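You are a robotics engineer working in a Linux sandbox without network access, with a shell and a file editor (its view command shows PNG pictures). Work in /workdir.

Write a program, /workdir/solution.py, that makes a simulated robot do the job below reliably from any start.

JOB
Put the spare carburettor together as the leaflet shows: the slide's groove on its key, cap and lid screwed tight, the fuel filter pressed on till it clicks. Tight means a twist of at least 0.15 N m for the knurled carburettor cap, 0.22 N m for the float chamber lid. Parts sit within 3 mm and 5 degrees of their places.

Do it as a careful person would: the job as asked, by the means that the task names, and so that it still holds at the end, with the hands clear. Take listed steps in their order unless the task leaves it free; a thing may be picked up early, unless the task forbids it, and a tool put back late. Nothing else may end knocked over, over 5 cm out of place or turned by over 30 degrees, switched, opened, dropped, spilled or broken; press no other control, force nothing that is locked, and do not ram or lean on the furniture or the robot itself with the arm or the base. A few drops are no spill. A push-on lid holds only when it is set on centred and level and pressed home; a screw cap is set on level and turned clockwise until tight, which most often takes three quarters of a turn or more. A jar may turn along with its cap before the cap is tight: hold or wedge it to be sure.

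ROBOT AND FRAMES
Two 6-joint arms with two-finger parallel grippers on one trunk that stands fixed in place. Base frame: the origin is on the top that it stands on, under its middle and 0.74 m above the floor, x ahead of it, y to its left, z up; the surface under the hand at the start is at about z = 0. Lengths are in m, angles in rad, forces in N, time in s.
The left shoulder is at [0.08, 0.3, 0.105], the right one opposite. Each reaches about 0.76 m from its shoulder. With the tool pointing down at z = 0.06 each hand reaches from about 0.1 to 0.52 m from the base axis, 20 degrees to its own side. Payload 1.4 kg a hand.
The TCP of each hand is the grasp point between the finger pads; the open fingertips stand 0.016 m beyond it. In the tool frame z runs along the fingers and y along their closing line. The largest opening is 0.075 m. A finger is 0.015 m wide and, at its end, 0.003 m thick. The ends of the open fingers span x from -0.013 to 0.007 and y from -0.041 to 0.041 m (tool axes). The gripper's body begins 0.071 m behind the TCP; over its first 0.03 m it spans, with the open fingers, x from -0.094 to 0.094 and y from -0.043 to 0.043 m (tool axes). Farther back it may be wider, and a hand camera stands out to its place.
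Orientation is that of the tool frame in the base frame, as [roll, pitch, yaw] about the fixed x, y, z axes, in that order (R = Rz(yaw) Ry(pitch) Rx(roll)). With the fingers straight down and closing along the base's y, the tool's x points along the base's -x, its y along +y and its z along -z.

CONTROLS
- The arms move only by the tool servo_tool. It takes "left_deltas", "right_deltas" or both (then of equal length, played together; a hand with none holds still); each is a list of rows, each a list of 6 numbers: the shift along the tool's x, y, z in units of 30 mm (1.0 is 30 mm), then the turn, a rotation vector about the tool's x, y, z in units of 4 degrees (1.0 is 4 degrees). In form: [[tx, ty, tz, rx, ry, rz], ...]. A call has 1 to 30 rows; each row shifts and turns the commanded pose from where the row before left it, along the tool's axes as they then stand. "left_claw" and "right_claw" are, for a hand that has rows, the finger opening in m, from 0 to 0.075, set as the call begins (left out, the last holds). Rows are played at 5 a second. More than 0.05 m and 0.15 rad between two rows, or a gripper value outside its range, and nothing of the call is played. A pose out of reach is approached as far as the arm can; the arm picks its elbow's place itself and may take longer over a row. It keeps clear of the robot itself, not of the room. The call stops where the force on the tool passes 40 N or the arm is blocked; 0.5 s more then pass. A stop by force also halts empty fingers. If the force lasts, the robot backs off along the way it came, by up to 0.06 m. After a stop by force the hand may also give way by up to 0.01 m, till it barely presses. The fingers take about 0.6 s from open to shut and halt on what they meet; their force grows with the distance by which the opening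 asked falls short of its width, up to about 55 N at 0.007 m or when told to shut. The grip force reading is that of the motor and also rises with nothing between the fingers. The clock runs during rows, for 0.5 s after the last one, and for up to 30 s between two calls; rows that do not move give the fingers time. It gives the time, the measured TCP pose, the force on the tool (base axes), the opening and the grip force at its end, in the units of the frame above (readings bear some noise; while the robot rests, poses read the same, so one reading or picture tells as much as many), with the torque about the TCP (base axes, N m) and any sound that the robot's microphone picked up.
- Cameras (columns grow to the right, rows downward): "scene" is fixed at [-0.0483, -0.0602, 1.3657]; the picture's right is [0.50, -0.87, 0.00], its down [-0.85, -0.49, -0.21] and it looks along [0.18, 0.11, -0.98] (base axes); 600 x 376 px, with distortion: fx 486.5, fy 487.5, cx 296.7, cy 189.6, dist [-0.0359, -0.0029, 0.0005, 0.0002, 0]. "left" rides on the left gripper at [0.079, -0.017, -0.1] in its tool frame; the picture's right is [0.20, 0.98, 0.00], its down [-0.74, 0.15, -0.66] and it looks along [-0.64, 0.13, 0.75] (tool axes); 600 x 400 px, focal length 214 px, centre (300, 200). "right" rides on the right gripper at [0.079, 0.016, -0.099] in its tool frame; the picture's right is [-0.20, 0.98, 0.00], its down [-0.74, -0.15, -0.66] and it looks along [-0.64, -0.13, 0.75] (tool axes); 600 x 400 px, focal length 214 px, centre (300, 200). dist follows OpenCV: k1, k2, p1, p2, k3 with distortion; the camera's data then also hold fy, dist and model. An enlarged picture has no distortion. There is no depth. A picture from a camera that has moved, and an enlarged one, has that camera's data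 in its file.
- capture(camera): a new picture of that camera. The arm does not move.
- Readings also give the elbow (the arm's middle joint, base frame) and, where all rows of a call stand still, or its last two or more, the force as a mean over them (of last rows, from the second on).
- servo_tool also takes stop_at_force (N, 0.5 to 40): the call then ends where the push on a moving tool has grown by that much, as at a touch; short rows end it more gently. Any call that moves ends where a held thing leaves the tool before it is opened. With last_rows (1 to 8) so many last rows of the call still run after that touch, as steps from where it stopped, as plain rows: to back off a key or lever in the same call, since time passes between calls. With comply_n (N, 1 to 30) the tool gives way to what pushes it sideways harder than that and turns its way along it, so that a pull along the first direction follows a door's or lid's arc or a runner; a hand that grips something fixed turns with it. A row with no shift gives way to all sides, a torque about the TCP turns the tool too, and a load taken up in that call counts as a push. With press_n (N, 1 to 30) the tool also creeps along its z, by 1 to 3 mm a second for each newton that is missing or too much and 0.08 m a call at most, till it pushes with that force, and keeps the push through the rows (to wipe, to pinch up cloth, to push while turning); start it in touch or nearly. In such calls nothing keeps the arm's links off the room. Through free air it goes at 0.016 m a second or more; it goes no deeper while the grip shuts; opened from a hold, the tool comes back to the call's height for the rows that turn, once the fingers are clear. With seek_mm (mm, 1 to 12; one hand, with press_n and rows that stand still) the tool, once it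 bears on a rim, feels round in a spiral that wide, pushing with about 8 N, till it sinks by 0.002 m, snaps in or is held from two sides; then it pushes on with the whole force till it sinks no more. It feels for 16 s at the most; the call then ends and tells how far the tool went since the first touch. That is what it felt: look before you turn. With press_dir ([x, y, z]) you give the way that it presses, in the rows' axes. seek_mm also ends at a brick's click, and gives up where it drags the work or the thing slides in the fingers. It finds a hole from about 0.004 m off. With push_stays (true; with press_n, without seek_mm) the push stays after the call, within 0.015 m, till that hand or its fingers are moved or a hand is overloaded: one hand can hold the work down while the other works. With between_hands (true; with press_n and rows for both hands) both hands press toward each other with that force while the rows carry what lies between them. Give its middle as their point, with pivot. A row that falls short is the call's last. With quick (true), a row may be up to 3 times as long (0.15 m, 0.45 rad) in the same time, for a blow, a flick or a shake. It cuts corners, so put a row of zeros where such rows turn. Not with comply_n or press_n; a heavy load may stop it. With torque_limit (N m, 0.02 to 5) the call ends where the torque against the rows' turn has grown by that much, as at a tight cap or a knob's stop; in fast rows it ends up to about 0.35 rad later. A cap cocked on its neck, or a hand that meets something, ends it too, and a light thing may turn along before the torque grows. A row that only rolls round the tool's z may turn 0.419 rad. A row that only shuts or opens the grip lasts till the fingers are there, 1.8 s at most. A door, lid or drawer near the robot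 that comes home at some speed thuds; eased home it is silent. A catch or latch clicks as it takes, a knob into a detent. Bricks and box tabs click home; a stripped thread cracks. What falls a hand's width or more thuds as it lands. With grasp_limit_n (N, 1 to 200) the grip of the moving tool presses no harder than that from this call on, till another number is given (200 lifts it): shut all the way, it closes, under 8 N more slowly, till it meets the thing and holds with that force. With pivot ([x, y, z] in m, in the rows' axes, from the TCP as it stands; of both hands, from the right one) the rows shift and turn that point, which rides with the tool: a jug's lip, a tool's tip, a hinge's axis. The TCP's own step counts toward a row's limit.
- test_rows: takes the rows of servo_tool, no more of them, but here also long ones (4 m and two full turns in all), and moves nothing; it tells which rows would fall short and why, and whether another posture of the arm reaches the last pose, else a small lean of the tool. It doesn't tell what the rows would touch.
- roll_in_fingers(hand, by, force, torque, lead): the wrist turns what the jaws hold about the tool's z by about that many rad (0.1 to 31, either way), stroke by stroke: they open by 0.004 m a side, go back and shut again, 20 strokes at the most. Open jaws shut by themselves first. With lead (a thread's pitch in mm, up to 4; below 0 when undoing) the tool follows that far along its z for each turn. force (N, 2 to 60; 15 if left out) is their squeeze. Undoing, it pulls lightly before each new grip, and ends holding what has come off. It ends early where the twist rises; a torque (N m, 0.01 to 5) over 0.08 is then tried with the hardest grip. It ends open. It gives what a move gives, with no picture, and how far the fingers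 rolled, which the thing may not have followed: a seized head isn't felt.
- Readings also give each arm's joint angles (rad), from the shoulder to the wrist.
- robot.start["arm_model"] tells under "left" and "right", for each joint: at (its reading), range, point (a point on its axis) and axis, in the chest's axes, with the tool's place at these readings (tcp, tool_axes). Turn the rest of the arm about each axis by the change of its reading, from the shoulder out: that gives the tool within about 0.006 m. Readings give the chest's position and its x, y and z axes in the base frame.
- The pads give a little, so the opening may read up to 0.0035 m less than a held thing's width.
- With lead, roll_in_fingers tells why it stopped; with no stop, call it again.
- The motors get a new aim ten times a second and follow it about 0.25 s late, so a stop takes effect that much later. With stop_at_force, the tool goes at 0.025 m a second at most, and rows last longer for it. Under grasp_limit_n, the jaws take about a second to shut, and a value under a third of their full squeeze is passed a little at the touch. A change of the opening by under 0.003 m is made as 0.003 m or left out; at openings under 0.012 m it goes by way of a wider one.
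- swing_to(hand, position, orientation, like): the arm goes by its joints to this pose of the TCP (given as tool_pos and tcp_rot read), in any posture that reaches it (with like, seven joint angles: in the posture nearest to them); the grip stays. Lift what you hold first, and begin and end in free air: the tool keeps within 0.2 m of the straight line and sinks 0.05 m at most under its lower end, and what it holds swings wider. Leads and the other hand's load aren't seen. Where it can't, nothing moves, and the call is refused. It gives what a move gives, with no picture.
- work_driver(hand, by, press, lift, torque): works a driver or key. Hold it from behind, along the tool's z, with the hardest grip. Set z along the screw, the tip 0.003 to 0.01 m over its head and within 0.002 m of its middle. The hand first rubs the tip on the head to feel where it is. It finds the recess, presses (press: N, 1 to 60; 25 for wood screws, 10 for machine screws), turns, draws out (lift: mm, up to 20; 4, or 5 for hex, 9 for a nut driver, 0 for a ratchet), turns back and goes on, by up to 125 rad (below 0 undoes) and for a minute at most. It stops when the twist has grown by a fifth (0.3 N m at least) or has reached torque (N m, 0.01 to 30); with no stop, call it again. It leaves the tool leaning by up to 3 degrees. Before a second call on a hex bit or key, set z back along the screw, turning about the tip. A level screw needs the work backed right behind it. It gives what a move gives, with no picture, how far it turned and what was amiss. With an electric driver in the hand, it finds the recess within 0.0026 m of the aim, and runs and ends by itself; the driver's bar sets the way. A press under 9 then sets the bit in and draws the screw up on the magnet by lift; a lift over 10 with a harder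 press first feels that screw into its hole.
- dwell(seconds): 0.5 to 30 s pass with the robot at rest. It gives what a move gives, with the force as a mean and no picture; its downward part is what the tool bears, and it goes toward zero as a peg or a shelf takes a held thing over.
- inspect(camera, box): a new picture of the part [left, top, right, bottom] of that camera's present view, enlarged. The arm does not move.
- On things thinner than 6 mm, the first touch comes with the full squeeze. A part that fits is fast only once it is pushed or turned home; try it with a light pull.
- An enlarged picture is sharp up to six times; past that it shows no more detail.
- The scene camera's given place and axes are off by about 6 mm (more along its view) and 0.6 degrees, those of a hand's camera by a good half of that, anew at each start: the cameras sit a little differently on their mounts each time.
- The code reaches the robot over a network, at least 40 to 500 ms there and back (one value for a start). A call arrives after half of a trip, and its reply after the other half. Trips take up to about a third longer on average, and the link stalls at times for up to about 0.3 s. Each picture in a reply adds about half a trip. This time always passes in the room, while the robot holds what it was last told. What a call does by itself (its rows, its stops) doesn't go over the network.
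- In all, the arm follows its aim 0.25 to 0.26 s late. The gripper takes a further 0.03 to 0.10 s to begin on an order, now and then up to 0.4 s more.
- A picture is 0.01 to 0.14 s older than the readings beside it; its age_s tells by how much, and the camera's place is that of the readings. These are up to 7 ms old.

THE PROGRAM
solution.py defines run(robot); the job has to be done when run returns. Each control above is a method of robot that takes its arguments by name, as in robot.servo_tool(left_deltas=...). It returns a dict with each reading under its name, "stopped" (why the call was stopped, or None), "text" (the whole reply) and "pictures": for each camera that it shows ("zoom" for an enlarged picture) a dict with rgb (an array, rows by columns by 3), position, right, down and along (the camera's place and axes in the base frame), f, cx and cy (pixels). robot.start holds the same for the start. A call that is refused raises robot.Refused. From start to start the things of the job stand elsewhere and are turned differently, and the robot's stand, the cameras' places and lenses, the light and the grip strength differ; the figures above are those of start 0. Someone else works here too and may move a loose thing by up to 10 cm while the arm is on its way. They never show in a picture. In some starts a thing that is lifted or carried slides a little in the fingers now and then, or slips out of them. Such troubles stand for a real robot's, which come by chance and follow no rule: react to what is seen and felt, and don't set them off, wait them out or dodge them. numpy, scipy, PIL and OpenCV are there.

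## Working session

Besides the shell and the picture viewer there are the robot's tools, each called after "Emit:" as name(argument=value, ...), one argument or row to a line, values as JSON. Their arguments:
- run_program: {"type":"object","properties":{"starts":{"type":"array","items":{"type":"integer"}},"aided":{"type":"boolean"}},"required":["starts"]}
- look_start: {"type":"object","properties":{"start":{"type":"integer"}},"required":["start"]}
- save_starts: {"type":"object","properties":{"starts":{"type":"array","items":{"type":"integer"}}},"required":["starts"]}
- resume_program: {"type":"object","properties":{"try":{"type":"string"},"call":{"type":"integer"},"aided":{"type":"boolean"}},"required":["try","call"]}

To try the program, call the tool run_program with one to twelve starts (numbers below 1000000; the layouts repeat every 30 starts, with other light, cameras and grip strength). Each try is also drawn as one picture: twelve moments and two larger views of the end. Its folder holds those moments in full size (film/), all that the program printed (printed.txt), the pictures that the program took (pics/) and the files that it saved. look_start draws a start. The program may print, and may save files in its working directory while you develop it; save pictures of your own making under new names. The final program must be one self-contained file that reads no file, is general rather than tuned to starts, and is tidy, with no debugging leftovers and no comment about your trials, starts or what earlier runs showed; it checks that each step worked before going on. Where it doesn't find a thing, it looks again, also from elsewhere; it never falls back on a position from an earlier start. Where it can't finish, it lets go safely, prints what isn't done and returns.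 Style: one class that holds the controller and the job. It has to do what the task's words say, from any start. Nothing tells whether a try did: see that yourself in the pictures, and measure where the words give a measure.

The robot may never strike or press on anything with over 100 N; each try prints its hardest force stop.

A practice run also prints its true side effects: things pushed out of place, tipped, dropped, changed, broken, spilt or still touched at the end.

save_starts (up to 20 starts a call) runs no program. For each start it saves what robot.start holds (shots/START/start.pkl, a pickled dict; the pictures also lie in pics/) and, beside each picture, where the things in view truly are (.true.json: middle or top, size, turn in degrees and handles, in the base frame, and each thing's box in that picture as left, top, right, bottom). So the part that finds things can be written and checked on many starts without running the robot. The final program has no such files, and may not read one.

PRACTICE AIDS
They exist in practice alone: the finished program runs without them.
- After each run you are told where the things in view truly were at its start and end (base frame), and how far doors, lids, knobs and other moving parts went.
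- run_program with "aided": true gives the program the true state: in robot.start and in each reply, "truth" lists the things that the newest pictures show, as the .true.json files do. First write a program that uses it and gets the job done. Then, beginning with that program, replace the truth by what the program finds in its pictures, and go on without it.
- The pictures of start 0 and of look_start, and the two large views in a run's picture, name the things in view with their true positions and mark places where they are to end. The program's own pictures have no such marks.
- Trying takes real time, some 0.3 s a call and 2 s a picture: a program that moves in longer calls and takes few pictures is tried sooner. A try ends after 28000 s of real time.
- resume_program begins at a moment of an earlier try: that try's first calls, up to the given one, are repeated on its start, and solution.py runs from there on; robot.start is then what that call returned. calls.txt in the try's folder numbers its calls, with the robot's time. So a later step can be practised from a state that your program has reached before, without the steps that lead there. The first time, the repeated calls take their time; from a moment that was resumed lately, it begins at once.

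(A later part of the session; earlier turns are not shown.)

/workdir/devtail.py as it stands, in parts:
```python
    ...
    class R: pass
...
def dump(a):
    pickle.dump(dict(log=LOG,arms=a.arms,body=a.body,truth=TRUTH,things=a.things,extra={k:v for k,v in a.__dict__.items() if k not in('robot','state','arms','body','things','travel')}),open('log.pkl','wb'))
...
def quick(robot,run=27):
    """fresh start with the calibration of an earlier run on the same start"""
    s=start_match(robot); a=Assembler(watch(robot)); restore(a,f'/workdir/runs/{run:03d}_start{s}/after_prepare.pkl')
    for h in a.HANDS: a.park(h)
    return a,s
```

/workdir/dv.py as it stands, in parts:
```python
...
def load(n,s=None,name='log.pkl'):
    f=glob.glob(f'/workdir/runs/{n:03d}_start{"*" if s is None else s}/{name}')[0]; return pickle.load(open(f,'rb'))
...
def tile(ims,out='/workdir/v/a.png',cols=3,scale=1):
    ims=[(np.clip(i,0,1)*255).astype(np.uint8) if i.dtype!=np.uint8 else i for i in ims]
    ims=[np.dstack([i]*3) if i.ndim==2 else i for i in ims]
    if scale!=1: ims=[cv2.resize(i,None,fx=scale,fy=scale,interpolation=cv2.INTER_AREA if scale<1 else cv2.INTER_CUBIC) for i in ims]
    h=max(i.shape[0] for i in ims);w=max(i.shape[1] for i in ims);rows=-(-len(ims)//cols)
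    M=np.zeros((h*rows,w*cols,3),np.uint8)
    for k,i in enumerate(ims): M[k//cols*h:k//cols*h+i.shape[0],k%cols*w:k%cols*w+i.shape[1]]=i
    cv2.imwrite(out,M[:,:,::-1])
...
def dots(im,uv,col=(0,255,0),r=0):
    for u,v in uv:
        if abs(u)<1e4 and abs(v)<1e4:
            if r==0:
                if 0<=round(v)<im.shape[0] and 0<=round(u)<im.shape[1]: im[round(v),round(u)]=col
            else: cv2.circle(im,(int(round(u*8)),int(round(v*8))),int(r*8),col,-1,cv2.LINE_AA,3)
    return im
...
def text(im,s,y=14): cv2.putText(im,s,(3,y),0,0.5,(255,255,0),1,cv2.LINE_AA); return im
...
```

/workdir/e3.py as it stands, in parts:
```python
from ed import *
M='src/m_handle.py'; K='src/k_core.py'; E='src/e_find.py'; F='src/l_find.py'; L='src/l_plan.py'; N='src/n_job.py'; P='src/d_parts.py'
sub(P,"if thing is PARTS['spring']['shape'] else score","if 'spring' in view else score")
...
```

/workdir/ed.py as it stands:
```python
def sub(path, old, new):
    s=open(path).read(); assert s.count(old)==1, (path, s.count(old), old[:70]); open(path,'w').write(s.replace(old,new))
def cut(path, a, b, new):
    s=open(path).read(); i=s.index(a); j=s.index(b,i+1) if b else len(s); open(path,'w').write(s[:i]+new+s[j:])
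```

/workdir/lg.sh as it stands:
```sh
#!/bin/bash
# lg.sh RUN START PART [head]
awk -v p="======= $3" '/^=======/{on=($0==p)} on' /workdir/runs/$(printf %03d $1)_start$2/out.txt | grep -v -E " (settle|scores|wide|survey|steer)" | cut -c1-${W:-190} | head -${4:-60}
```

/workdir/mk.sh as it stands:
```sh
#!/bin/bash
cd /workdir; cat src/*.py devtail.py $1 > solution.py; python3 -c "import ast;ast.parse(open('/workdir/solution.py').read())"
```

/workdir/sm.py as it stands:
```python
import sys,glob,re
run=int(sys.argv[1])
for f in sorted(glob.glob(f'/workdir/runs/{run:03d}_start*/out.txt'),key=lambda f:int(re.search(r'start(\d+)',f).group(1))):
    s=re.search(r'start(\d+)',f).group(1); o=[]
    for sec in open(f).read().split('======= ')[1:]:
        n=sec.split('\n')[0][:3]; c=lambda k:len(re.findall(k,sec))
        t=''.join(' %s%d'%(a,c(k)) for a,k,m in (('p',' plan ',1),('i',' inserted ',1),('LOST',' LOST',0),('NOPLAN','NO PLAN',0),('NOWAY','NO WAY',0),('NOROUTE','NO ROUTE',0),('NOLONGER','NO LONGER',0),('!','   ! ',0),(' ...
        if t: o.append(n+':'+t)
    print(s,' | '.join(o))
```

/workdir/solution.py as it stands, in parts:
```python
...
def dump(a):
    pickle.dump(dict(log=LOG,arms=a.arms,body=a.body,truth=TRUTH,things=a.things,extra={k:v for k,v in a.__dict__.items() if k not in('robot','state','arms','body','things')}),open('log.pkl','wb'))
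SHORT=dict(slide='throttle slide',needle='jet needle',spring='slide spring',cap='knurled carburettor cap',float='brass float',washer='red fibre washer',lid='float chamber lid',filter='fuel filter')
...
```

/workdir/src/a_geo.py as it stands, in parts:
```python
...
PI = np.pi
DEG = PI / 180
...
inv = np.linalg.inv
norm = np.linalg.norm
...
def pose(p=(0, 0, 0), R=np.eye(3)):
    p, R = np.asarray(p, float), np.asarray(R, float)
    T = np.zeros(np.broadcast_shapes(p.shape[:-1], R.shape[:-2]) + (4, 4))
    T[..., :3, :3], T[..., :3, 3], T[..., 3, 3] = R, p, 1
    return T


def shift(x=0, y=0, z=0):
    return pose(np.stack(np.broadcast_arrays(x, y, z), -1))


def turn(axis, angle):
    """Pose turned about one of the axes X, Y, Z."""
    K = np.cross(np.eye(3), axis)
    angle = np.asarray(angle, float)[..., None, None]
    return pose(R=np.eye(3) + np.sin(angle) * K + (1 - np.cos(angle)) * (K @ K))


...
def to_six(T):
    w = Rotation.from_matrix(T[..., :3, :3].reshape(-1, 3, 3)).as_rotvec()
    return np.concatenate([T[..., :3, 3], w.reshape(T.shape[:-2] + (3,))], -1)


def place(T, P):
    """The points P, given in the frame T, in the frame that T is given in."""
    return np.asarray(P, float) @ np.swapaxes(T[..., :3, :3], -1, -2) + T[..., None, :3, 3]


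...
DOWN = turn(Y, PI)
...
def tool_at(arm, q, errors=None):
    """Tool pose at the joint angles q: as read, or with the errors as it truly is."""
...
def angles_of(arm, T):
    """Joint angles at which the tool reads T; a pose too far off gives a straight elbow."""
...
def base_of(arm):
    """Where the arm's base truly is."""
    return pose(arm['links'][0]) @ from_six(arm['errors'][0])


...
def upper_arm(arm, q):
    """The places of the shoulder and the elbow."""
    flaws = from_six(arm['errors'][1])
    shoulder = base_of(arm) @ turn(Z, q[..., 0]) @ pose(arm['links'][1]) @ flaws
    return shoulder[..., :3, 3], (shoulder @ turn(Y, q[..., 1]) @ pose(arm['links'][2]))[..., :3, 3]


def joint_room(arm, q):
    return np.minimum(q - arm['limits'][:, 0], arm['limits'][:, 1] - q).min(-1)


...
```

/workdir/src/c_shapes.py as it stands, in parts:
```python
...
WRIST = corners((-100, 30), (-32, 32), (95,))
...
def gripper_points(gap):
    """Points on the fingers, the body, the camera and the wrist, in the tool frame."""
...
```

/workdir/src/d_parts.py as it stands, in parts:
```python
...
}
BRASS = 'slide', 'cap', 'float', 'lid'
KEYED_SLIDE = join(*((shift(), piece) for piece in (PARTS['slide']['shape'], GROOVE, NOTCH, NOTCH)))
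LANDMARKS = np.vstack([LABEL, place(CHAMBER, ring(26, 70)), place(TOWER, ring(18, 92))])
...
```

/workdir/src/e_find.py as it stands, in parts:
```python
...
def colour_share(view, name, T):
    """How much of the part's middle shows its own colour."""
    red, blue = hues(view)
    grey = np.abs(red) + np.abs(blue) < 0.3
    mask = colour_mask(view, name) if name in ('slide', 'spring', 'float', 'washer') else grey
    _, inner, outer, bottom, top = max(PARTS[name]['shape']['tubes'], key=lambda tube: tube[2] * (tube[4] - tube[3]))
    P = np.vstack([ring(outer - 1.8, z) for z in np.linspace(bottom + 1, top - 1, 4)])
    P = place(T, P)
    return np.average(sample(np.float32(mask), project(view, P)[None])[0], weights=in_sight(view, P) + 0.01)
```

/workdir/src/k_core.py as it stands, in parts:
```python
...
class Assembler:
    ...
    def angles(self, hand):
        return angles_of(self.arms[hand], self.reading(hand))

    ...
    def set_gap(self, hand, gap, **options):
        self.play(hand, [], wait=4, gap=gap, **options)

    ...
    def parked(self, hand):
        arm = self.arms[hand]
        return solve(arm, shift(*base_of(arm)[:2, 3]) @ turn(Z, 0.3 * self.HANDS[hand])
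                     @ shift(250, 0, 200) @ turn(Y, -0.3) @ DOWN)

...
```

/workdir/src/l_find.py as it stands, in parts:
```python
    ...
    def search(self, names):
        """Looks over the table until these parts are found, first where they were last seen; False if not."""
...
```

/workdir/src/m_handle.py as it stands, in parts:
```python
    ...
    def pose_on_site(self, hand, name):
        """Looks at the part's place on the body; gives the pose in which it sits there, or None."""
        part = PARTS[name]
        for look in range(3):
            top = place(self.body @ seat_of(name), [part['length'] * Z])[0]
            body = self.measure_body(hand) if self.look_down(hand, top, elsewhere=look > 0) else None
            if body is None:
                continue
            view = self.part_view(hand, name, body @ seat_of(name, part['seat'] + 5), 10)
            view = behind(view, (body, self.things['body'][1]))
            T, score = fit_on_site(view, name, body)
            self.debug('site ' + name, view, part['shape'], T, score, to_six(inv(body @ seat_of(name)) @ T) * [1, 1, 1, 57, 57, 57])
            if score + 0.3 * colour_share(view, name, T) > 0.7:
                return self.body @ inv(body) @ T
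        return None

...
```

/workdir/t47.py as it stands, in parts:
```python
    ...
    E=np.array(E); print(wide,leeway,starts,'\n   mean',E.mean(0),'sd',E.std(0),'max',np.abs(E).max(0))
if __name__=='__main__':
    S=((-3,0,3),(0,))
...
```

```bash
cd /workdir; sed -i "s/if k not in('robot','state','arms','body','things')/if k not in('robot','state','arms','body','things','travel')/g" devtail.py; python3 sm.py 43; for s in 1 4 6 11 12 16; do echo "-- $s"; grep -A1 -E "^DROPPED|^TROUBLE" runs/043_start$s/out.txt | grep -v '^--' | cut -c1-110 | paste - - | sed 's/  */ /g; s/{}//'; done; ls runs/043_start4/pics | head -20; ls runs/043_start4/pics | wc -l
```

```text
1 nee: LOST1 NOWAY1 site3 TROUBLE1 thud1 | cap: p2 i3 LOST1 NOWAY1 !1 | flo: p2 LOST1 NOWAY1 site4 | was: p6 i2 LOST1 NOWAY1 site3 | lid: p19 NOPLAN1 !11 TROUBLE1
4 nee: LOST1 NOWAY1 site3 TROUBLE1 | cap: p2 LOST1 NOWAY1 !1 site3 | flo: LOST1 NOWAY1 | was: LOST1 NOWAY1 | lid: p2 LOST1 NOPLAN1 NOWAY1 !1 thud1
6 nee: LOST1 NOWAY1 site3 TROUBLE1 thud1 | cap: LOST1 NOWAY1 site3 TROUBLE1 thud1 | flo: p3 LOST1 NOWAY1 site4 | was: LOST1 NOWAY1 | lid: p2 LOST1 NOWAY1 !1 site3 thud1
11 nee: LOST1 NOWAY1 site3 TROUBLE1 | cap: p2 LOST1 NOWAY1 !1 site3 thud1 | flo: p2 LOST1 NOWAY1 site4 | was: LOST1 NOWAY1 | lid: p2 LOST1 NOWAY1 !1 site3 thud1
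12 nee: LOST1 NOWAY1 site3 TROUBLE1 thud1 | cap: p12 LOST1 NOWAY1 !9 site3 thud1 | flo: p2 LOST1 NOWAY1 site4 | was: p4 LOST1 NOPLAN1 NOWAY1 site2 thud1 | lid: p3 LOST1 NOWAY1 !2 site3 TROUBLE1 thud1
16 nee: p2 LOST1 NOWAY1 site2 TROUBLE1 thud1 | cap: p2 LOST1 NOWAY1 !1 site3 | flo: p2 LOST1 NOWAY1 site4 | was: p3 LOST1 NOPLAN1 NOWAY1 site2 | lid: p2 LOST1 NOWAY1 !1 site3 thud1
-- 1
DROPPED needle [ 55.51 168.99 163.59]	 TRUE needle [ 33. 180. 4.] yaw 67.0 tilt 90 [-0.001, 0.009] 
TROUBLE call budget	 TRUE needle [ 33. 180. 4.] yaw 67.0 tilt 90 [-0.001, 0.009] 
DROPPED cap [ 2.4 32.18 145.25]	 TRUE cap [ -3. 28. 102.] yaw -41.0 tilt 12 [0.085, 0.119] 
DROPPED float [ -84.26 -205.81 122.56]	 TRUE float [-30. -97. 18.] yaw 169.0 tilt 0 [0.0, 0.036] 
DROPPED washer [ 3.53 -48.35 142.91]	 TRUE washer [ 30. -84. 11.] yaw 80.0 tilt 156 [-0.002, 0.024] 
TROUBLE the lid does not go in	 TRUE lid [ -57. -291. 18.] yaw -86.0 tilt 12 [0.0, 0.036] 
-- 4
DROPPED needle [-11.71 38.46 194.69]	 TRUE needle [ 100. -122. 4.] yaw -8.0 tilt 90 [-0.001, 0.009] 
TROUBLE call budget	 TRUE needle [ 100. -122. 4.] yaw -8.0 tilt 90 [-0.001, 0.009] 
DROPPED cap [125.4 138.58 124.45]	 TRUE cap [142. 155. 17.] yaw -5.0 tilt 90 [-0.003, 0.038] 
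DROPPED float [ -0.57 -28.27 148.54]	 TRUE float [ 0. -31. 50.] yaw 70.0 tilt 0 [0.032, 0.068] 
DROPPED washer [ -2.98 -313.96 81.84]	 TRUE washer [ 0. -313. 15.] yaw -65.0 tilt 12 [0.007, 0.023] 
DROPPED lid [ 103.09 -121.38 145.7 ]	 TRUE lid [ 108. -120. 14.] yaw 162.0 tilt 3 [-0.001, 0.029] 
-- 6
DROPPED needle [ 50.29 140.92 170.18]	 TRUE needle [ 46. 139. 4.] yaw -101.0 tilt 90 [-0.001, 0.008] 
TROUBLE call budget	 TRUE needle [ 46. 139. 4.] yaw -101.0 tilt 90 [-0.001, 0.008] 
DROPPED cap [106.05 210.6 137.25]	 TRUE cap [117. -40. 12.] yaw -117.0 tilt 137 [-0.014, 0.038] 
TROUBLE the cap is not to be seen	 TRUE cap [117. -40. 12.] yaw -117.0 tilt 137 [-0.014, 0.038] 
DROPPED float [ 38.5 -323.73 135.48]	 TRUE float [ 83. -299. 26.] yaw 88.0 tilt 90 [0.008, 0.043] 
DROPPED washer [ 31.78 -236.05 114.44]	 TRUE washer [ 32. -236. 21.] yaw -47.0 tilt 27 [0.007, 0.035] 
DROPPED lid [ -2.36 -34.1 135.17]	 TRUE lid [98. -6. 13.] yaw 137.0 tilt 0 [0.0, 0.026] 
-- 11
DROPPED needle [ 86.54 231.85 138.2 ]	 TRUE needle [ 81. 145. 4.] yaw 179.0 tilt 90 [-0.001, 0.009] 
TROUBLE call budget	 TRUE needle [ 81. 145. 4.] yaw 179.0 tilt 90 [-0.001, 0.009] 
DROPPED cap [117.18 148.43 150.61]	 TRUE cap [140. 125. 13.] yaw -83.0 tilt 0 [0.0, 0.026] 
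DROPPED float [-25.46 -84.41 143.59]	 TRUE float [ -5. -113. 17.] yaw 2.0 tilt 90 [-0.005, 0.039] 
DROPPED washer [ 18.16 -303.06 79.31]	 TRUE washer [ 19. -303. 18.] yaw -86.0 tilt 0 [0.017, 0.019] 
DROPPED lid [ 157.77 -122.16 122.28]	 TRUE lid [ 165. -112. 13.] yaw 69.0 tilt 0 [0.0, 0.026] 
-- 12
DROPPED needle [ 73.26 206.88 145.9 ]	 TRUE needle [ 23. 254. 13.] yaw -135.0 tilt 90 [0.008, 0.017] 
TROUBLE call budget	 TRUE needle [ 23. 254. 13.] yaw -135.0 tilt 90 [0.008, 0.017] 
DROPPED cap [ 7.12 41.91 144.88]	 TRUE cap [-50. 168. 13.] yaw 152.0 tilt 0 [0.0, 0.026] 
DROPPED float [ 140.12 -170.18 127.58]	 TRUE float [ 99. -51. 18.] yaw 99.0 tilt 0 [0.0, 0.036] 
DROPPED washer [ 15.91 -304.69 137.77]	 TRUE washer [ 16. -304. 18.] yaw -73.0 tilt 0 [0.017, 0.019] 
DROPPED lid [ 63.03 -299.1 138.68]	 TRUE lid [ 36. -345. 21.] yaw -28.0 tilt 149 [-0.005, 0.048] 
TROUBLE the lid is not to be seen	 TRUE lid [ 36. -345. 21.] yaw -28.0 tilt 149 [-0.005, 0.048] 
-- 16
DROPPED needle [ 50.87 108.51 175.31]	 TRUE needle [-24. 157. 4.] yaw -119.0 tilt 90 [-0.001, 0.009] 
TROUBLE call budget	 TRUE needle [-24. 157. 4.] yaw -119.0 tilt 90 [-0.001, 0.009] 
DROPPED cap [ 91.49 243.97 125.14]	 TRUE cap [ 91. 264. 22.] yaw 56.0 tilt 0 [0.009, 0.035] 
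DROPPED float [ -12.8 -187.77 121.72]	 TRUE float [ 87. -132. 18.] yaw -165.0 tilt 0 [0.0, 0.036] 
DROPPED washer [ 36.46 -226.41 98.64]	 TRUE washer [ 38. -225. 10.] yaw -24.0 tilt 0 [0.009, 0.011] 
DROPPED lid [ -1.26 -244.39 140.73]	 TRUE lid [ 1. -244. 22.] yaw -95.0 tilt 0 [0.009, 0.035] 
000_left.json
000_left.png
000_right.json
000_right.png
000_scene.json
000_scene.png
007_zoom.json
007_zoom.png
012_zoom.json
012_zoom.png
020_zoom.json
020_zoom.png
025_left.json
025_left.png
026_scene.json
026_scene.png
028_zoom.json
028_zoom.png
029_zoom.json
029_zoom.png
176
```

```bash
cd /workdir && W=150 ./lg.sh 43 1 lid 24; echo; W=150 ./lg.sh 43 11 washer 30 | tail -14; echo; W=150 ./lg.sh 43 12 cap 50 | tail -32
```

```text
======= lid
  801 #393 spot 0.68 lid [ 175.29 -256.34   15.85] 11.93
  801 #393 plan lid right [120. -10.] 1 -0.20 -0.22 None
   ! servo_tool None ["right hand out of reach, approached as far as the arm can: row 15 (row 15: the arm would meet the robot's body; short by 0.004 
  817 #398 spot 0.68 lid [ 174.37 -257.19   17.29] 6.57
  817 #398 plan lid right [ 0. 20.] 2 -1.38 -1.15 None
  831 #402 lying lid 0.90 [ 1.73 -0.27  1.71 -2.5  -5.62 -5.08]
  841 #406 spot 0.64 lid [ 174.77 -256.63   13.49] 11.99
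  841 #406 plan lid right [110.  10.] 2 -0.24 0.00 None
   ! servo_tool None ["right hand out of reach, approached as far as the arm can: row 7 (row 7: the arm would meet the robot's body; short by 0.003 m 
  856 #411 spot 0.58 lid [ 175.5  -256.92   16.78] 11.67
  856 #411 plan lid right [260. -10.] 2 -0.38 -0.33 None
   ! servo_tool None ["right hand out of reach, approached as far as the arm can: row 3 (row 3: the arm would meet the robot's body; short by 0.009 m 
  876 #417 spot 0.67 lid [ 173.52 -256.55   16.59] 7.41
  876 #417 NO PLAN
  899 #420 spot 0.61 lid [ 178.4  -252.53   15.  ] 12.01
  907 #422 spot 0.60 lid [ 176.08 -254.64   17.  ] 9.96
  907 #422 plan lid right [110. -10.] 2 -0.32 -0.26 None
   ! servo_tool None ["right hand out of reach, approached as far as the arm can: row 6 (row 6: the arm would meet the robot's body; short by 0.008 m 
  929 #428 spot 0.72 lid [ 174.4  -257.46   15.79] 5.52
  929 #428 plan lid right [ 0. 20.] 2 -0.95 -0.72 None
  944 #432 lying lid 0.65 [ 0.2   1.32  1.28 -1.16 -2.54 -2.97]
  947 #435 lying lid 0.84 [ 1.76 -1.44  0.21 -2.77 -6.11 -6.18]
  956 #439 spot 0.64 lid [ 175.24 -256.91   14.57] 12.05

  601 #250 spot 0.71 washer [ 292.27 -403.22   18.  ] 1.55
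  601 #250 plan washer right [0. 0.] 2 0.29 0.22 None
  612 #253 lying washer 0.69 [ 0.4   1.    0.03 -0.22  1.7  -3.11]
  614 #255 lying washer 0.68 [-0.93 -0.7   0.39  0.23  0.28 -0.65]
  623 #259 grip 50.00 15.00
  626 #261 held washer 0.66 [ 0.1  -0.44 -0.06] [ 0.1  -0.1   0.28] 50.00 15.80
  626 #261 seat ease 0.94 66
DROPPED washer [  18.16 -303.06   79.31]
   TRUE washer [  19. -303.   18.] yaw -86.0 tilt 0 [0.017, 0.019] {}
  636 #266 NO WAY
  636 #266 LOST washer 0.00 28.20
  643 #268 body 0.53 [-0.8  -0.08 -0.22  0.01 -0.04  0.09]
  643 #269 site washer 0.78 [ 0.02 -0.07 -1.4   2.24  6.5   0.1 ]
   TRUE washer [  19. -303.   18.] yaw -86.0 tilt 0 [0.017, 0.019] {}

  145 #63 site cap 0.13 [-0.18  0.22 -0.2   0.14  0.12 -0.  ]
  154 #66 spot 0.58 float [ 329.29 -155.48   15.  ] 0.31
  173 #72 spot 0.64 cap [133.13 196.99  15.  ] 0.67
  191 #76 spot 0.66 cap [132.32 190.36  14.78] 0.46
  191 #76 plan cap left [250.  -5.] 1 0.16 0.20 None
  203 #79 lying cap 0.56 [ 0.3  -1.43 -0.7  -0.23  0.12  0.4 ]
  207 #83 lying cap 0.51 [ 0.07 -0.18  0.03  0.02 -0.15 -0.12]
   ! servo_tool None ["left hand out of reach, approached as far as the arm can: row 1 (row 1: the arm would meet the robot's body; short by 0.007 m a
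  217 #88 spot 0.61 cap [132.21 189.51  12.48] 0.43
  217 #88 plan cap left [260.   5.] 0 0.02 0.09 None
  227 #91 lying cap 0.58 [-0.33 -0.81 -0.49  1.03  0.09 -0.79]
  229 #93 lying cap 0.60 [ 0.1  -0.52 -0.37 -0.04 -0.4  -0.98]
   ! servo_tool None ["left hand out of reach, approached as far as the arm can: row 1 (row 1: the arm would meet the robot's body; short by 0.008 m a
  242 #99 spot 0.55 cap [132.02 190.1   12.53] 2.92
  242 #99 plan cap left [60. -5.] 0 -0.05 -0.13 None
  253 #102 lying cap 0.60 [ 2.51  0.47 -0.58 -0.44 -2.83 -0.03]
  258 #106 lying cap 0.59 [-0.1  -0.61  0.06  0.03 -0.48 -0.17]
   ! servo_tool None ["left hand out of reach, approached as far as the arm can: row 2 (row 2: the arm would meet the robot's body; short by 0.007 m a
  270 #111 spot 0.59 cap [132.75 191.15  12.55] 2.14
  270 #111 plan cap left [240. -10.] 1 -0.24 -0.17 None
  287 #115 lying cap 0.60 [ 0.37 -1.57 -0.06 -0.41 -1.45 -0.31]
  294 #119 spot 0.65 cap [131.68 189.49  12.36] 1.19
  294 #119 plan cap left [60.  5.] 0 -0.06 0.01 None
  309 #123 lying cap 0.62 [ 1.29 -0.2  -0.4  -0.81 -0.41 -0.5 ]
   ! servo_tool None ["left hand out of reach, approached as far as the arm can: row 1 (row 1: the arm would meet the robot's body; short by 0.006 m a
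  318 #128 spot 0.67 cap [132.86 190.99  12.89] 0.13
  318 #128 plan cap left [240. -10.] 0 -0.12 -0.15 None
  332 #132 lying cap 0.59 [ 0.03 -1.5  -0.43  0.24  0.44 -0.21]
  343 #137 spot 0.63 cap [132.02 189.55  12.42] 0.76
  343 #137 plan cap left [230.  -5.] 0 -0.09 -0.18 None
  354 #140 lying cap 0.56 [-0.87 -0.15 -1.2  -0.21  0.69  1.73]
  362 #144 spot 0.63 cap [132.01 189.74  12.31] 0.75
```

```bash
cd /workdir && python3 - <<'E'
from ed import *
sub('src/m_handle.py',"            if score + 0.3 * colour_share(view, name, T) > 0.7:","            if score > 0.4 and (name not in COLOURED or colour_share(view, name, T) > 0.3):")
sub('src/d_parts.py',"BRASS = 'slide', 'cap', 'float', 'lid'\n","BRASS, COLOURED = ('slide', 'cap', 'float', 'lid'), ('slide', 'spring', 'float', 'washer')\n")
sub('src/e_find.py',"if name in ('slide', 'spring', 'float', 'washer') else grey","if name in COLOURED else grey")
E
cat > x13.py <<'E'
def run(robot):
    a,s=quick(robot,29); rng=np.random.default_rng(s); R=[]; BUDGET[0]=5000
    for hand in a.HANDS:
        arm=a.arms[hand]
        for gap in (20,45,70):
            a.set_gap(hand,gap); n=0
            while n<170:
                r,b,z=rng.uniform(70,230),rng.uniform(-1.7,1.7),rng.uniform(5,110)
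                lean=rng.choice([.25,.6,1.1])*rng.random()
                T=shift(*arm['links'][0][:2])@turn(Z,b)@shift(r,0,z)@turn(Z,rng.uniform(-PI,PI))@turn(Y,lean)@DOWN
                q=angles_of(arm,T)
                if joint_room(arm,q)<0.03 or norm((tool_at(arm,q)-T)[:3,3])>.5: continue
                q1=a.parked(hand).copy(); q1[[0,5]]=q[[0,5]]
                qs=np.vstack([np.linspace(a.angles(hand),q1,7),np.linspace(q1,q,25)[1:]])
                way=tool_at(arm,qs); rows=(to_six(inv(way[:-1])@way[1:])/np.repeat([30,4*DEG],3)).round(5).tolist()
                try: t=robot.test_rows(**{hand+'_deltas':rows})['text']
                except robot.Refused as e: t='REFUSED '+str(e)
                R.append(dict(hand=hand,gap=gap,qs=qs,text=t)); n+=1
    pickle.dump(dict(R=R,arms=a.arms),open('map.pkl','wb'))
E
./mk.sh x13.py
```

```text
(no output)
```

Emit:
run_program(
  starts=[1],
  aided=true,
)

```text
start 1: the program ran to its end; ended at 169 s after 1028 calls; force stops 0; side effects: none; picture: runs/044_start1/film.png
truly, at the start (base frame, m): spare carburettor middle [0.235, 0.027, 0.046], turned -90.0 degrees; throttle slide middle [0.242, 0.366, 0.026], turned -124.0 degrees; slide spring middle [0.39, 0.193, 0.013], turned 37.0 degrees; brass float middle [0.14, -0.191, 0.018], turned 129.0 degrees; red fibre washer middle [0.25, -0.283, 0.018], turned -90.0 degrees; knurled carburettor cap middle [0.335, 0.174, 0.013], turned 56.0 degrees; float chamber lid middle [0.178, -0.264, 0.018], turned -86.0 degrees; fuel filter middle [0.285, -0.097, 0.01], turned 102.0 degrees; float parts board middle [0.295, -0.238, 0.01], turned -90.0 degrees; slide parts board middle [0.244, 0.347, 0.023], turned -78.0 degrees; carburettor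 leaflet middle [0.517, -0.027, 0.133], turned -91.0 degrees
truly, at the end (base frame, m): spare carburettor middle [0.235, 0.027, 0.046], turned -90.0 degrees; throttle slide middle [0.242, 0.366, 0.026], turned -124.0 degrees; slide spring middle [0.39, 0.193, 0.013], turned 37.0 degrees; brass float middle [0.14, -0.191, 0.018], turned 129.0 degrees; red fibre washer middle [0.25, -0.283, 0.018], turned -90.0 degrees; knurled carburettor cap middle [0.335, 0.174, 0.013], turned 56.0 degrees; float chamber lid middle [0.178, -0.264, 0.018], turned -86.0 degrees; fuel filter middle [0.285, -0.097, 0.01], turned 102.0 degrees; slide parts board middle [0.244, 0.347, 0.023], turned -78.0 degrees; float parts board middle [0.295, -0.238, 0.01], turned -90.0 degrees; carburettor leaflet middle [0.517, -0.027, 0.133], turned -91.0 degrees
```

```bash
cd /workdir && cat > t48.py <<'E'
from dv import *
import re,collections
D=pickle.load(open('runs/044_start1/map.pkl','rb')); R=D['R']; arms=D['arms']
if __name__=='__main__':
    print(collections.Counter(re.sub(r'[\d.]+','#',r['text'])[:130] for r in R).most_common(8))
    for r in [r for r in R if 'body' in r['text']][:3]: print(r['text'][:700])
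    print(arms['left']['links'],arms['left']['tip'],arms['left']['limits'])
E
python3 t48.py
```

```text
[('every row is in reach', 663), ("left hand would fall short: row #, # (row #: the arm would meet the robot's body; short by # m and # rad; no clear posture reaches", 34), ("right hand would fall short: row # (row #: the arm would meet the robot's body; short by # m and # rad; no clear posture reaches t", 30), ('left hand would fall short: row #, #, #, #, #, #, #, #, #, #, #, #, #, #, #, #, #, #, #, #, #, #, #, #, # (row #: the arm would me', 25), ("right hand would fall short: row #, #, #, # (row #: the arm would meet the robot's body; short by # m and # rad; no clear posture ", 25), ("left hand would fall short: row #, #, #, # (row #: the arm would meet the robot's body; short by # m and # rad; no clear posture r", 22), ("left hand would fall short: row #, #, # (row #: the arm would meet the robot's body; short by # m and # rad; no clear posture reac", 21), ("right hand would fall short: row #, #, # (row #: the arm would meet the robot's body; short by # m and # rad; no clear posture rea", 21)]
left hand would fall short: row 28, 29, 30 (row 28: the arm would meet the robot's body; short by 0.007 m and 0.017 rad; no clear posture reaches the last pose from here)
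left hand would fall short: row 30 (row 30: the arm would meet the robot's body; short by 0.004 m and 0.0 rad; no clear posture reaches the last pose from here; it does with the tool turned by [0.07, 0.244, 0.035] rad about the base axes)
left hand would fall short: row 27, 28, 29, 30 (row 27: the arm would meet the robot's body; short by 0.005 m and 0.017 rad; no clear posture reaches the last pose from here)
[[ 60.1  300.1  104.9 ]
 [ 20.     0.     0.  ]
 [264.04   0.     0.  ]
 [252.28   0.     0.  ]
 [ 74.06   0.     0.  ]
 [  0.     0.     0.  ]] [[  0.     0.     1.   166.29]
 [  0.     1.     0.    -0.05]
 [ -1.     0.     0.   -44.06]
 [  0.     0.     0.     1.  ]] [[-3.02  2.58]
 [-3.11  0.49]
 [-0.21  2.81]
 [-1.3   1.78]
 [-1.54  1.54]
 [-2.06  2.06]]
```

```bash
cd /workdir && cat > t49.py <<'E'
from t48 import *
S=[]
for r in R:
    m=re.search(r'\(row (\d+): ([^;]*); short by ([\d.]+) m',r['text'])
    k=int(m.group(1)) if m else 31
    if m and ('body' not in m.group(2) or k<8): continue
    for j in range(max(8,k-3),min(k,30)+1): S.append((r['hand'],r['gap'],r['qs'][j],j==k,float(m.group(3))*1000 if j==k else 0))
def model(hand,gap,q):
    arm=arms[hand]; tool=tool_at(arm,q); P=place(tool,gripper_points(gap)); a0=dict(arm,errors=arm['errors']*0)
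    wrist = place(tool @ inv(arm['tip']) @ turn(X, -q[..., 5]) @ turn(Z, -q[..., 4]), WRIST)
    sh,el=upper_arm(a0,q); along=np.clip((P-sh)@(el-sh)/264**2,0,1); own=norm(P-sh-along[:,None]*(el-sh),axis=1)-38
    Q=np.vstack([P,wrist])-np.r_[arm['links'][0][:2],0]; base=np.maximum(np.hypot(Q[:,0],Q[:,1])-55,Q[:,2]-140)
    return own.min(),own.argmin(),base.min(),base.argmin(),along[own.argmin()]*264,Q[base.argmin(),2]
if __name__=='__main__':
    F=np.array([model(*s[:3]) for s in S]); y=np.array([s[3] for s in S]); c=np.minimum(F[:,0],F[:,2])
    print(len(S),y.sum())
    for lo in range(-40,70,8): k=(c>=lo)&(c<lo+8); print(lo,k.sum(),y[k].sum())
    G=gripper_points(45)
    for i in np.flatnonzero(y&(c>3))[:200:4]:
        print(S[i][0][0],S[i][1],'q',S[i][2],'own %.0f at %.0f'%(F[i,0],F[i,4]),G[int(F[i,1])].round(),'base %.0f z %.0f'%(F[i,2],F[i,5]),G[min(int(F[i,3]),len(G)-1)].round(),S[i][4])
E
python3 t49.py
```

```text
3098 279
-40 4 1
-32 9 3
-24 41 18
-16 102 33
-8 217 85
0 342 66
8 356 25
16 291 16
24 243 8
32 223 9
40 208 4
48 198 2
56 192 1
64 164 2
l 20 q [ 1.91 -1.97  2.14  1.48 -0.05 -0.46] own 4 at 66 [102.  33. -92.] base 26 z 166 [ 45.  33. -92.] 7.0
l 20 q [ 1.82 -2.05  2.37  1.3  -0.13 -1.23] own 24 at 0 [-16.  48. -62.] base 23 z 86 [-16.  48. -62.] 13.0
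l 20 q [ 1.62 -1.99  2.18  1.56 -0.14 -0.64] own 10 at 12 [ 10.  48. -62.] base 4 z 136 [ 10.  48. -62.] 4.0
l 45 q [-1.53 -1.91  2.09  1.44  0.05  0.48] own 12 at 58 [102. -33. -92.] base 26 z 166 [ 45. -33. -92.] 3.0
l 45 q [-1.42 -2.15  2.27  1.61  0.35  1.13] own 5 at 0 [-56. -46. -52.] base 3 z 127 [-42. -48. -62.] 7.0
l 45 q [ 0.4  -2.21  2.38  1.39 -0.17 -1.55] own 9 at 0 [-69.  48. -62.] base 10 z 92 [-69.  48. -62.] 9.0
l 45 q [-0.26 -1.98  2.34  1.33  0.1   0.7 ] own 5 at 0 [ 10. -48. -62.] base 5 z 90 [ 10. -48. -62.] 8.0
l 45 q [ 2.52 -1.67  2.3   1.43 -0.6  -0.81] own 34 at 0 [-16.  48. -62.] base 32 z 137 [ 10.  48. -92.] 7.0
l 70 q [-0.02 -2.04  2.26  1.44 -0.23 -1.  ] own 11 at 0 [-14.  46. -52.] base 11 z 110 [  8.  46. -52.] 3.0
l 70 q [ 2.15 -1.66  2.19  1.32 -0.2  -0.53] own 25 at 76 [ 102.   33. -130.] base 16 z 148 [102.  33. -92.] 12.0
l 70 q [ 0.88 -2.25  2.23  1.46  0.29  1.81] own 18 at 0 [-95. -48. -62.] base 15 z 154 [-95. -48. -92.] 4.0
l 70 q [ 0.49 -1.67  2.51  0.98  0.9   1.24] own 23 at 0 [ -44.  -62. -150.] base 26 z 97 [ -44.  -62. -150.] 6.0
l 70 q [ 2.05 -2.13  2.21  1.48 -0.04 -1.32] own 17 at 0 [-14.  46. -52.] base 17 z 120 [-14.  46. -52.] 10.0
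l 70 q [ 2.04 -2.01  2.18  1.42 -0.05 -1.23] own 33 at 0 [-14.  46. -52.] base 34 z 116 [  8.  46. -52.] 5.0
r 20 q [ 1.74 -1.79  2.22  1.47 -0.29 -0.57] own 14 at 0 [ 10.  48. -62.] base 15 z 114 [ 10.  48. -62.] 15.0
r 20 q [ 0.57 -1.34  2.24  1.41  0.6   0.56] own 33 at 109 [ 102.  -33. -130.] base 32 z 88 [ 10. -48. -62.] 5.0
r 45 q [ 0.76 -1.69  2.41  1.14  0.7   1.13] own 38 at 4 [ -44.  -62. -150.] base 40 z 117 [ -44.  -62. -150.] 9.0
r 45 q [ 0.87 -2.26  2.31  1.47  0.04  1.73] own 6 at 0 [-69. -48. -62.] base 7 z 114 [-69. -48. -62.] 9.0
r 45 q [-1.56 -1.34  1.97  1.5   0.09  0.15] own 5 at 74 [102. -33. -92.] base 27 z 167 [102. -33. -92.] 6.0
r 45 q [ 1.2  -1.6   2.36  1.39 -0.67 -0.71] own 23 at 17 [ 10.  48. -92.] base 21 z 123 [ 10.  48. -92.] 7.0
r 45 q [-1.54 -2.12  2.4   1.27  0.19  1.55] own 29 at 0 [-69. -48. -62.] base 26 z 78 [-69. -48. -62.] 13.0
r 70 q [-1.51 -1.73  2.2   1.42  0.31  0.67] own 19 at 0 [  8. -46. -52.] base 21 z 98 [  8. -46. -52.] 11.0
r 70 q [ 0.23 -1.81  2.35  1.44 -0.52 -0.84] own 12 at 0 [-14.  46. -52.] base 5 z 78 [-35.  46. -52.] 9.0
r 70 q [ 1.57 -1.74  2.06  1.44 -0.12 -0.51] own 26 at 62 [102.  33. -92.] base 26 z 166 [ 72.  33. -92.] 11.0
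r 70 q [ 1.4  -1.93  2.14  1.51 -0.11 -0.52] own 15 at 0 [  8.  41. -38.] base 18 z 123 [  8.  46. -52.] 8.0
r 70 q [ 0.   -2.09  2.33  1.4  -0.19 -1.15] own 7 at 0 [-14.  46. -52.] base 6 z 94 [-14.  46. -52.] 11.0
r 70 q [-1.36 -2.17  2.3   1.44  0.14  1.24] own 5 at 0 [-35. -46. -52.] base 6 z 104 [-14. -46. -52.] 13.0
```

```bash
cd /workdir && cat > t50.py <<'E'
from t49 import *
from scipy.optimize import minimize
y=np.array([s[3] for s in S]); Q=np.array([s[2] for s in S])
keep=np.array([min(*np.array(model(*s[:3]))[[0,2]])<75 for s in S]); S=[s for s,k in zip(S,keep) if k]; y=y[keep]; Q=Q[keep]
def pts(true):
    P=[];U=[]
    for hand,gap,q,*_ in S:
        arm=arms[hand]; E=arm['errors']*true; a0=dict(arm,errors=E); tool=tool_at(arm,q,E)
        W=place(tool,gripper_points(gap)); F=base_of(a0)@turn(Z,q[0]); P.append(place(inv(F),W))
        U.append(place(inv(F@pose(arm['links'][1])@turn(Y,q[1]+E[1,4])),W))
    return np.array(P),np.array(U)
for true in (0,1):
    P,U=pts(true)
    def parts(p):
        base=np.maximum(np.hypot(P[...,0],P[...,1])-p[0],P[...,2]-p[1])
        sh=np.sqrt((P[...,0]-p[2])**2+np.maximum(np.abs(P[...,1])-p[3],0)**2+(P[...,2]-p[4])**2)-p[5]
        up=np.sqrt((U[...,0]-np.clip(U[...,0],0,264))**2+np.maximum(np.abs(U[...,1])-p[7],0)**2+U[...,2]**2)-p[6]
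        return np.array([base,sh,up])
    def loss(p):
        c=parts(p).min(0).min(-1); return np.logaddexp(0,np.where(y,c,-c)/4).sum()
    bestp=None
    for p0 in ([55,20,20,20,0,40,38,5],[45,-20,10,10,-10,55,30,10]):
        r=minimize(loss,p0,method='Powell',options=dict(xtol=.5,ftol=1e-2,maxfev=700))
        if bestp is None or r.fun<bestp.fun: bestp=r
    p=bestp.x; c=parts(p).min(0).min(-1); print(true,p.round(),bestp.fun,[(lo,int(((c>=lo)&(c<lo+6)).sum()),int(y[(c>=lo)&(c<lo+6)].sum())) for lo in range(-24,40,6)])
    print(np.bincount(parts(p).min(-1).argmin(0)[y]))
E
time python3 t50.py
```

```text
0 [64. 19. 20. 14. -6. 44. 27. -9.] 823.8774336188972 [(-24, 5, 3), (-18, 22, 10), (-12, 65, 48), (-6, 139, 74), (0, 209, 46), (6, 295, 41), (12, 300, 16), (18, 275, 13), (24, 254, 4), (30, 187, 6), (36, 163, 5)]
[ 84 132  59]
1 [ 70.  16.  12. -11.  18.  42.  23.   4.] 859.708550383463 [(-24, 8, 4), (-18, 17, 8), (-12, 65, 41), (-6, 141, 67), (0, 209, 62), (6, 254, 37), (12, 301, 18), (18, 288, 12), (24, 241, 7), (30, 210, 10), (36, 175, 1)]
[186  46  43]
real	0m10.962s
user	0m11.069s
sys	0m0.084s
```

```bash
cd /workdir && cat > t51.py <<'E'
from t48 import *
from scipy.optimize import minimize
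S=[]
for r in R:
    m=re.search(r'\(row (\d+): ([^;]*); short by ([\d.]+) m',r['text'])
    k=int(m.group(1)) if m else 33
    if m and ('body' not in m.group(2) or k<10): continue
    S.append((r['hand'],r['gap'],r['qs'][min(k-2,30)],False))
    if m: S.append((r['hand'],r['gap'],r['qs'][k],True))
y=np.array([s[3] for s in S]); Q=np.array([s[2] for s in S]); gaps=np.array([s[1] for s in S])
arm=arms['left']; Q0=Q.copy(); Q0[:,0]=0
F=inv(pose(arm['links'][0]))@tool_at(arm,Q0); U=inv(pose(arm['links'][1])@turn(Y,Q[:,1]))@F
def parts(p):
    # spheres on the tool (mirrored in y), capsules on the arm
    C=p[:20].reshape(5,4); P=np.vstack([C[:,:3],C[:,:3]*(1,-1,1)]); r=np.r_[C[:,3],C[:,3]]
    A=place(F,P); B=place(U,P)
    base=np.sqrt((A[...,0]-p[20])**2+A[...,1]**2+np.maximum(A[...,2]-p[21],0)**2)-p[22]
    up=np.sqrt((B[...,0]-np.clip(B[...,0],0,264))**2+B[...,1]**2+B[...,2]**2)-p[23]
    return np.array([base,up])-r
def loss(p):
    c=parts(p).reshape(2,len(y),-1).transpose(1,0,2).reshape(len(y),-1); c=-np.log(np.exp(-c/2).sum(1)+1e-300)*2
    return np.logaddexp(0,np.where(y,c,-c)/3).sum()+1e-4*((p-p0)**2).sum()
rng=np.random.default_rng(0); out=[]
for t in range(5):
    p0=np.r_[np.array([[0,15,-10,15],[-10,30,-65,25],[-70,30,-65,25],[75,10,-105,30],[-44,10,-150,45]]).ravel(),10,10,50,38]+rng.normal(0,8,24)*(t>0)
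    r=minimize(loss,p0,method='L-BFGS-B',options=dict(maxiter=150)); out.append((r.fun,r.x))
f,p=min(out,key=lambda o:o[0]); print([round(o[0]) for o in out]); print(p[:20].reshape(5,4).round(),p[20:].round())
c=parts(p).min(0).min(-1); print([(lo,int(((c>=lo)&(c<lo+6)).sum()),int(y[(c>=lo)&(c<lo+6)].sum())) for lo in range(-24,46,6)])
k=parts(p).transpose(1,0,2).reshape(len(y),-1).argmin(1)[y]; print(np.bincount(k,minlength=20).reshape(2,10))
E
time python3 t51.py
```

```text
[659, 659, 659, 659, 659]
[[  15.   28.   32.   -5.]
 [   1.   55.  -68.   -6.]
 [ -69.   -3.  -66.   34.]
 [  42.    5. -228.   71.]
 [ -36.    2. -145.   19.]] [ 4.  1. 34. 64.]
[(-24, 21, 18), (-18, 28, 23), (-12, 78, 51), (-6, 126, 74), (0, 153, 46), (6, 167, 27), (12, 118, 14), (18, 92, 4), (24, 93, 4), (30, 98, 2), (36, 55, 4), (42, 45, 1)]
[[ 0  0  0  0  0  0  0  0  0  0]
 [ 8 37 38 65  0 11 41 25 52  0]]
real	0m15.089s
user	0m26.936s
sys	0m2.916s
```

```bash
cd /workdir && cat >> t51.py <<'E'
import matplotlib; matplotlib.use('Agg'); import matplotlib.pyplot as plt
side=np.array([1 if s[0]=='left' else -1 for s in S])
fig,ax=plt.subplots(2,4,figsize=(16,8))
for a_,(n,v) in zip(ax.ravel(),[('q0*side',Q[:,0]*side),('q1',Q[:,1]),('q2',Q[:,2]),('q3',Q[:,3]),('q4*side',Q[:,4]*side),('q5*side',Q[:,5]*side),('q5',Q[:,5]),('gap',gaps+rng.normal(0,3,len(y))+side*6)]):
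    a_.scatter(v[~y],c[~y],s=6,c='g'); a_.scatter(v[y],c[y],s=9,c='r'); a_.set_ylim(-30,70); a_.set_title(n)
plt.tight_layout(); plt.savefig('v/a.png',dpi=80)
E
sed -i 's/for t in range(5)/for t in range(1)/' t51.py; python3 t51.py 2>&1 | tail -2
```

```text
    ^^^^^^^^^^^^^^^^^
ModuleNotFoundError: No module named 'matplotlib'
```

```bash
cd /workdir && python3 - <<'E'
from ed import *
cut('t51.py','import matplotlib;',None,'''side=np.array([1 if s[0]=='left' else -1 for s in S]); ims=[]
for n,v in [('q0*side',Q[:,0]*side),('q1',Q[:,1]),('q2',Q[:,2]),('q3',Q[:,3]),('q4',Q[:,4]),('q5*side',Q[:,5]*side),('q5',Q[:,5]),('gap',gaps+rng.normal(0,2,len(y))+side*5)]:
    im=np.zeros((320,360,3),np.uint8); u=(v-v.min())/np.ptp(v)*340+10; w=(60-c)*3.4
    dots(im,np.c_[u,w][~y],(0,170,0),1.3); dots(im,np.c_[u,w][y],(255,60,60),1.8); im[204]=90; im[:,-1]=255; ims.append(text(im,'%s %.1f..%.1f'%(n,v.min(),v.max())))
tile(ims,cols=4)
''')
E
python3 t51.py | tail -1
```

```text
 [ 8 37 25 65  0 11 41 38 52  0]]
```

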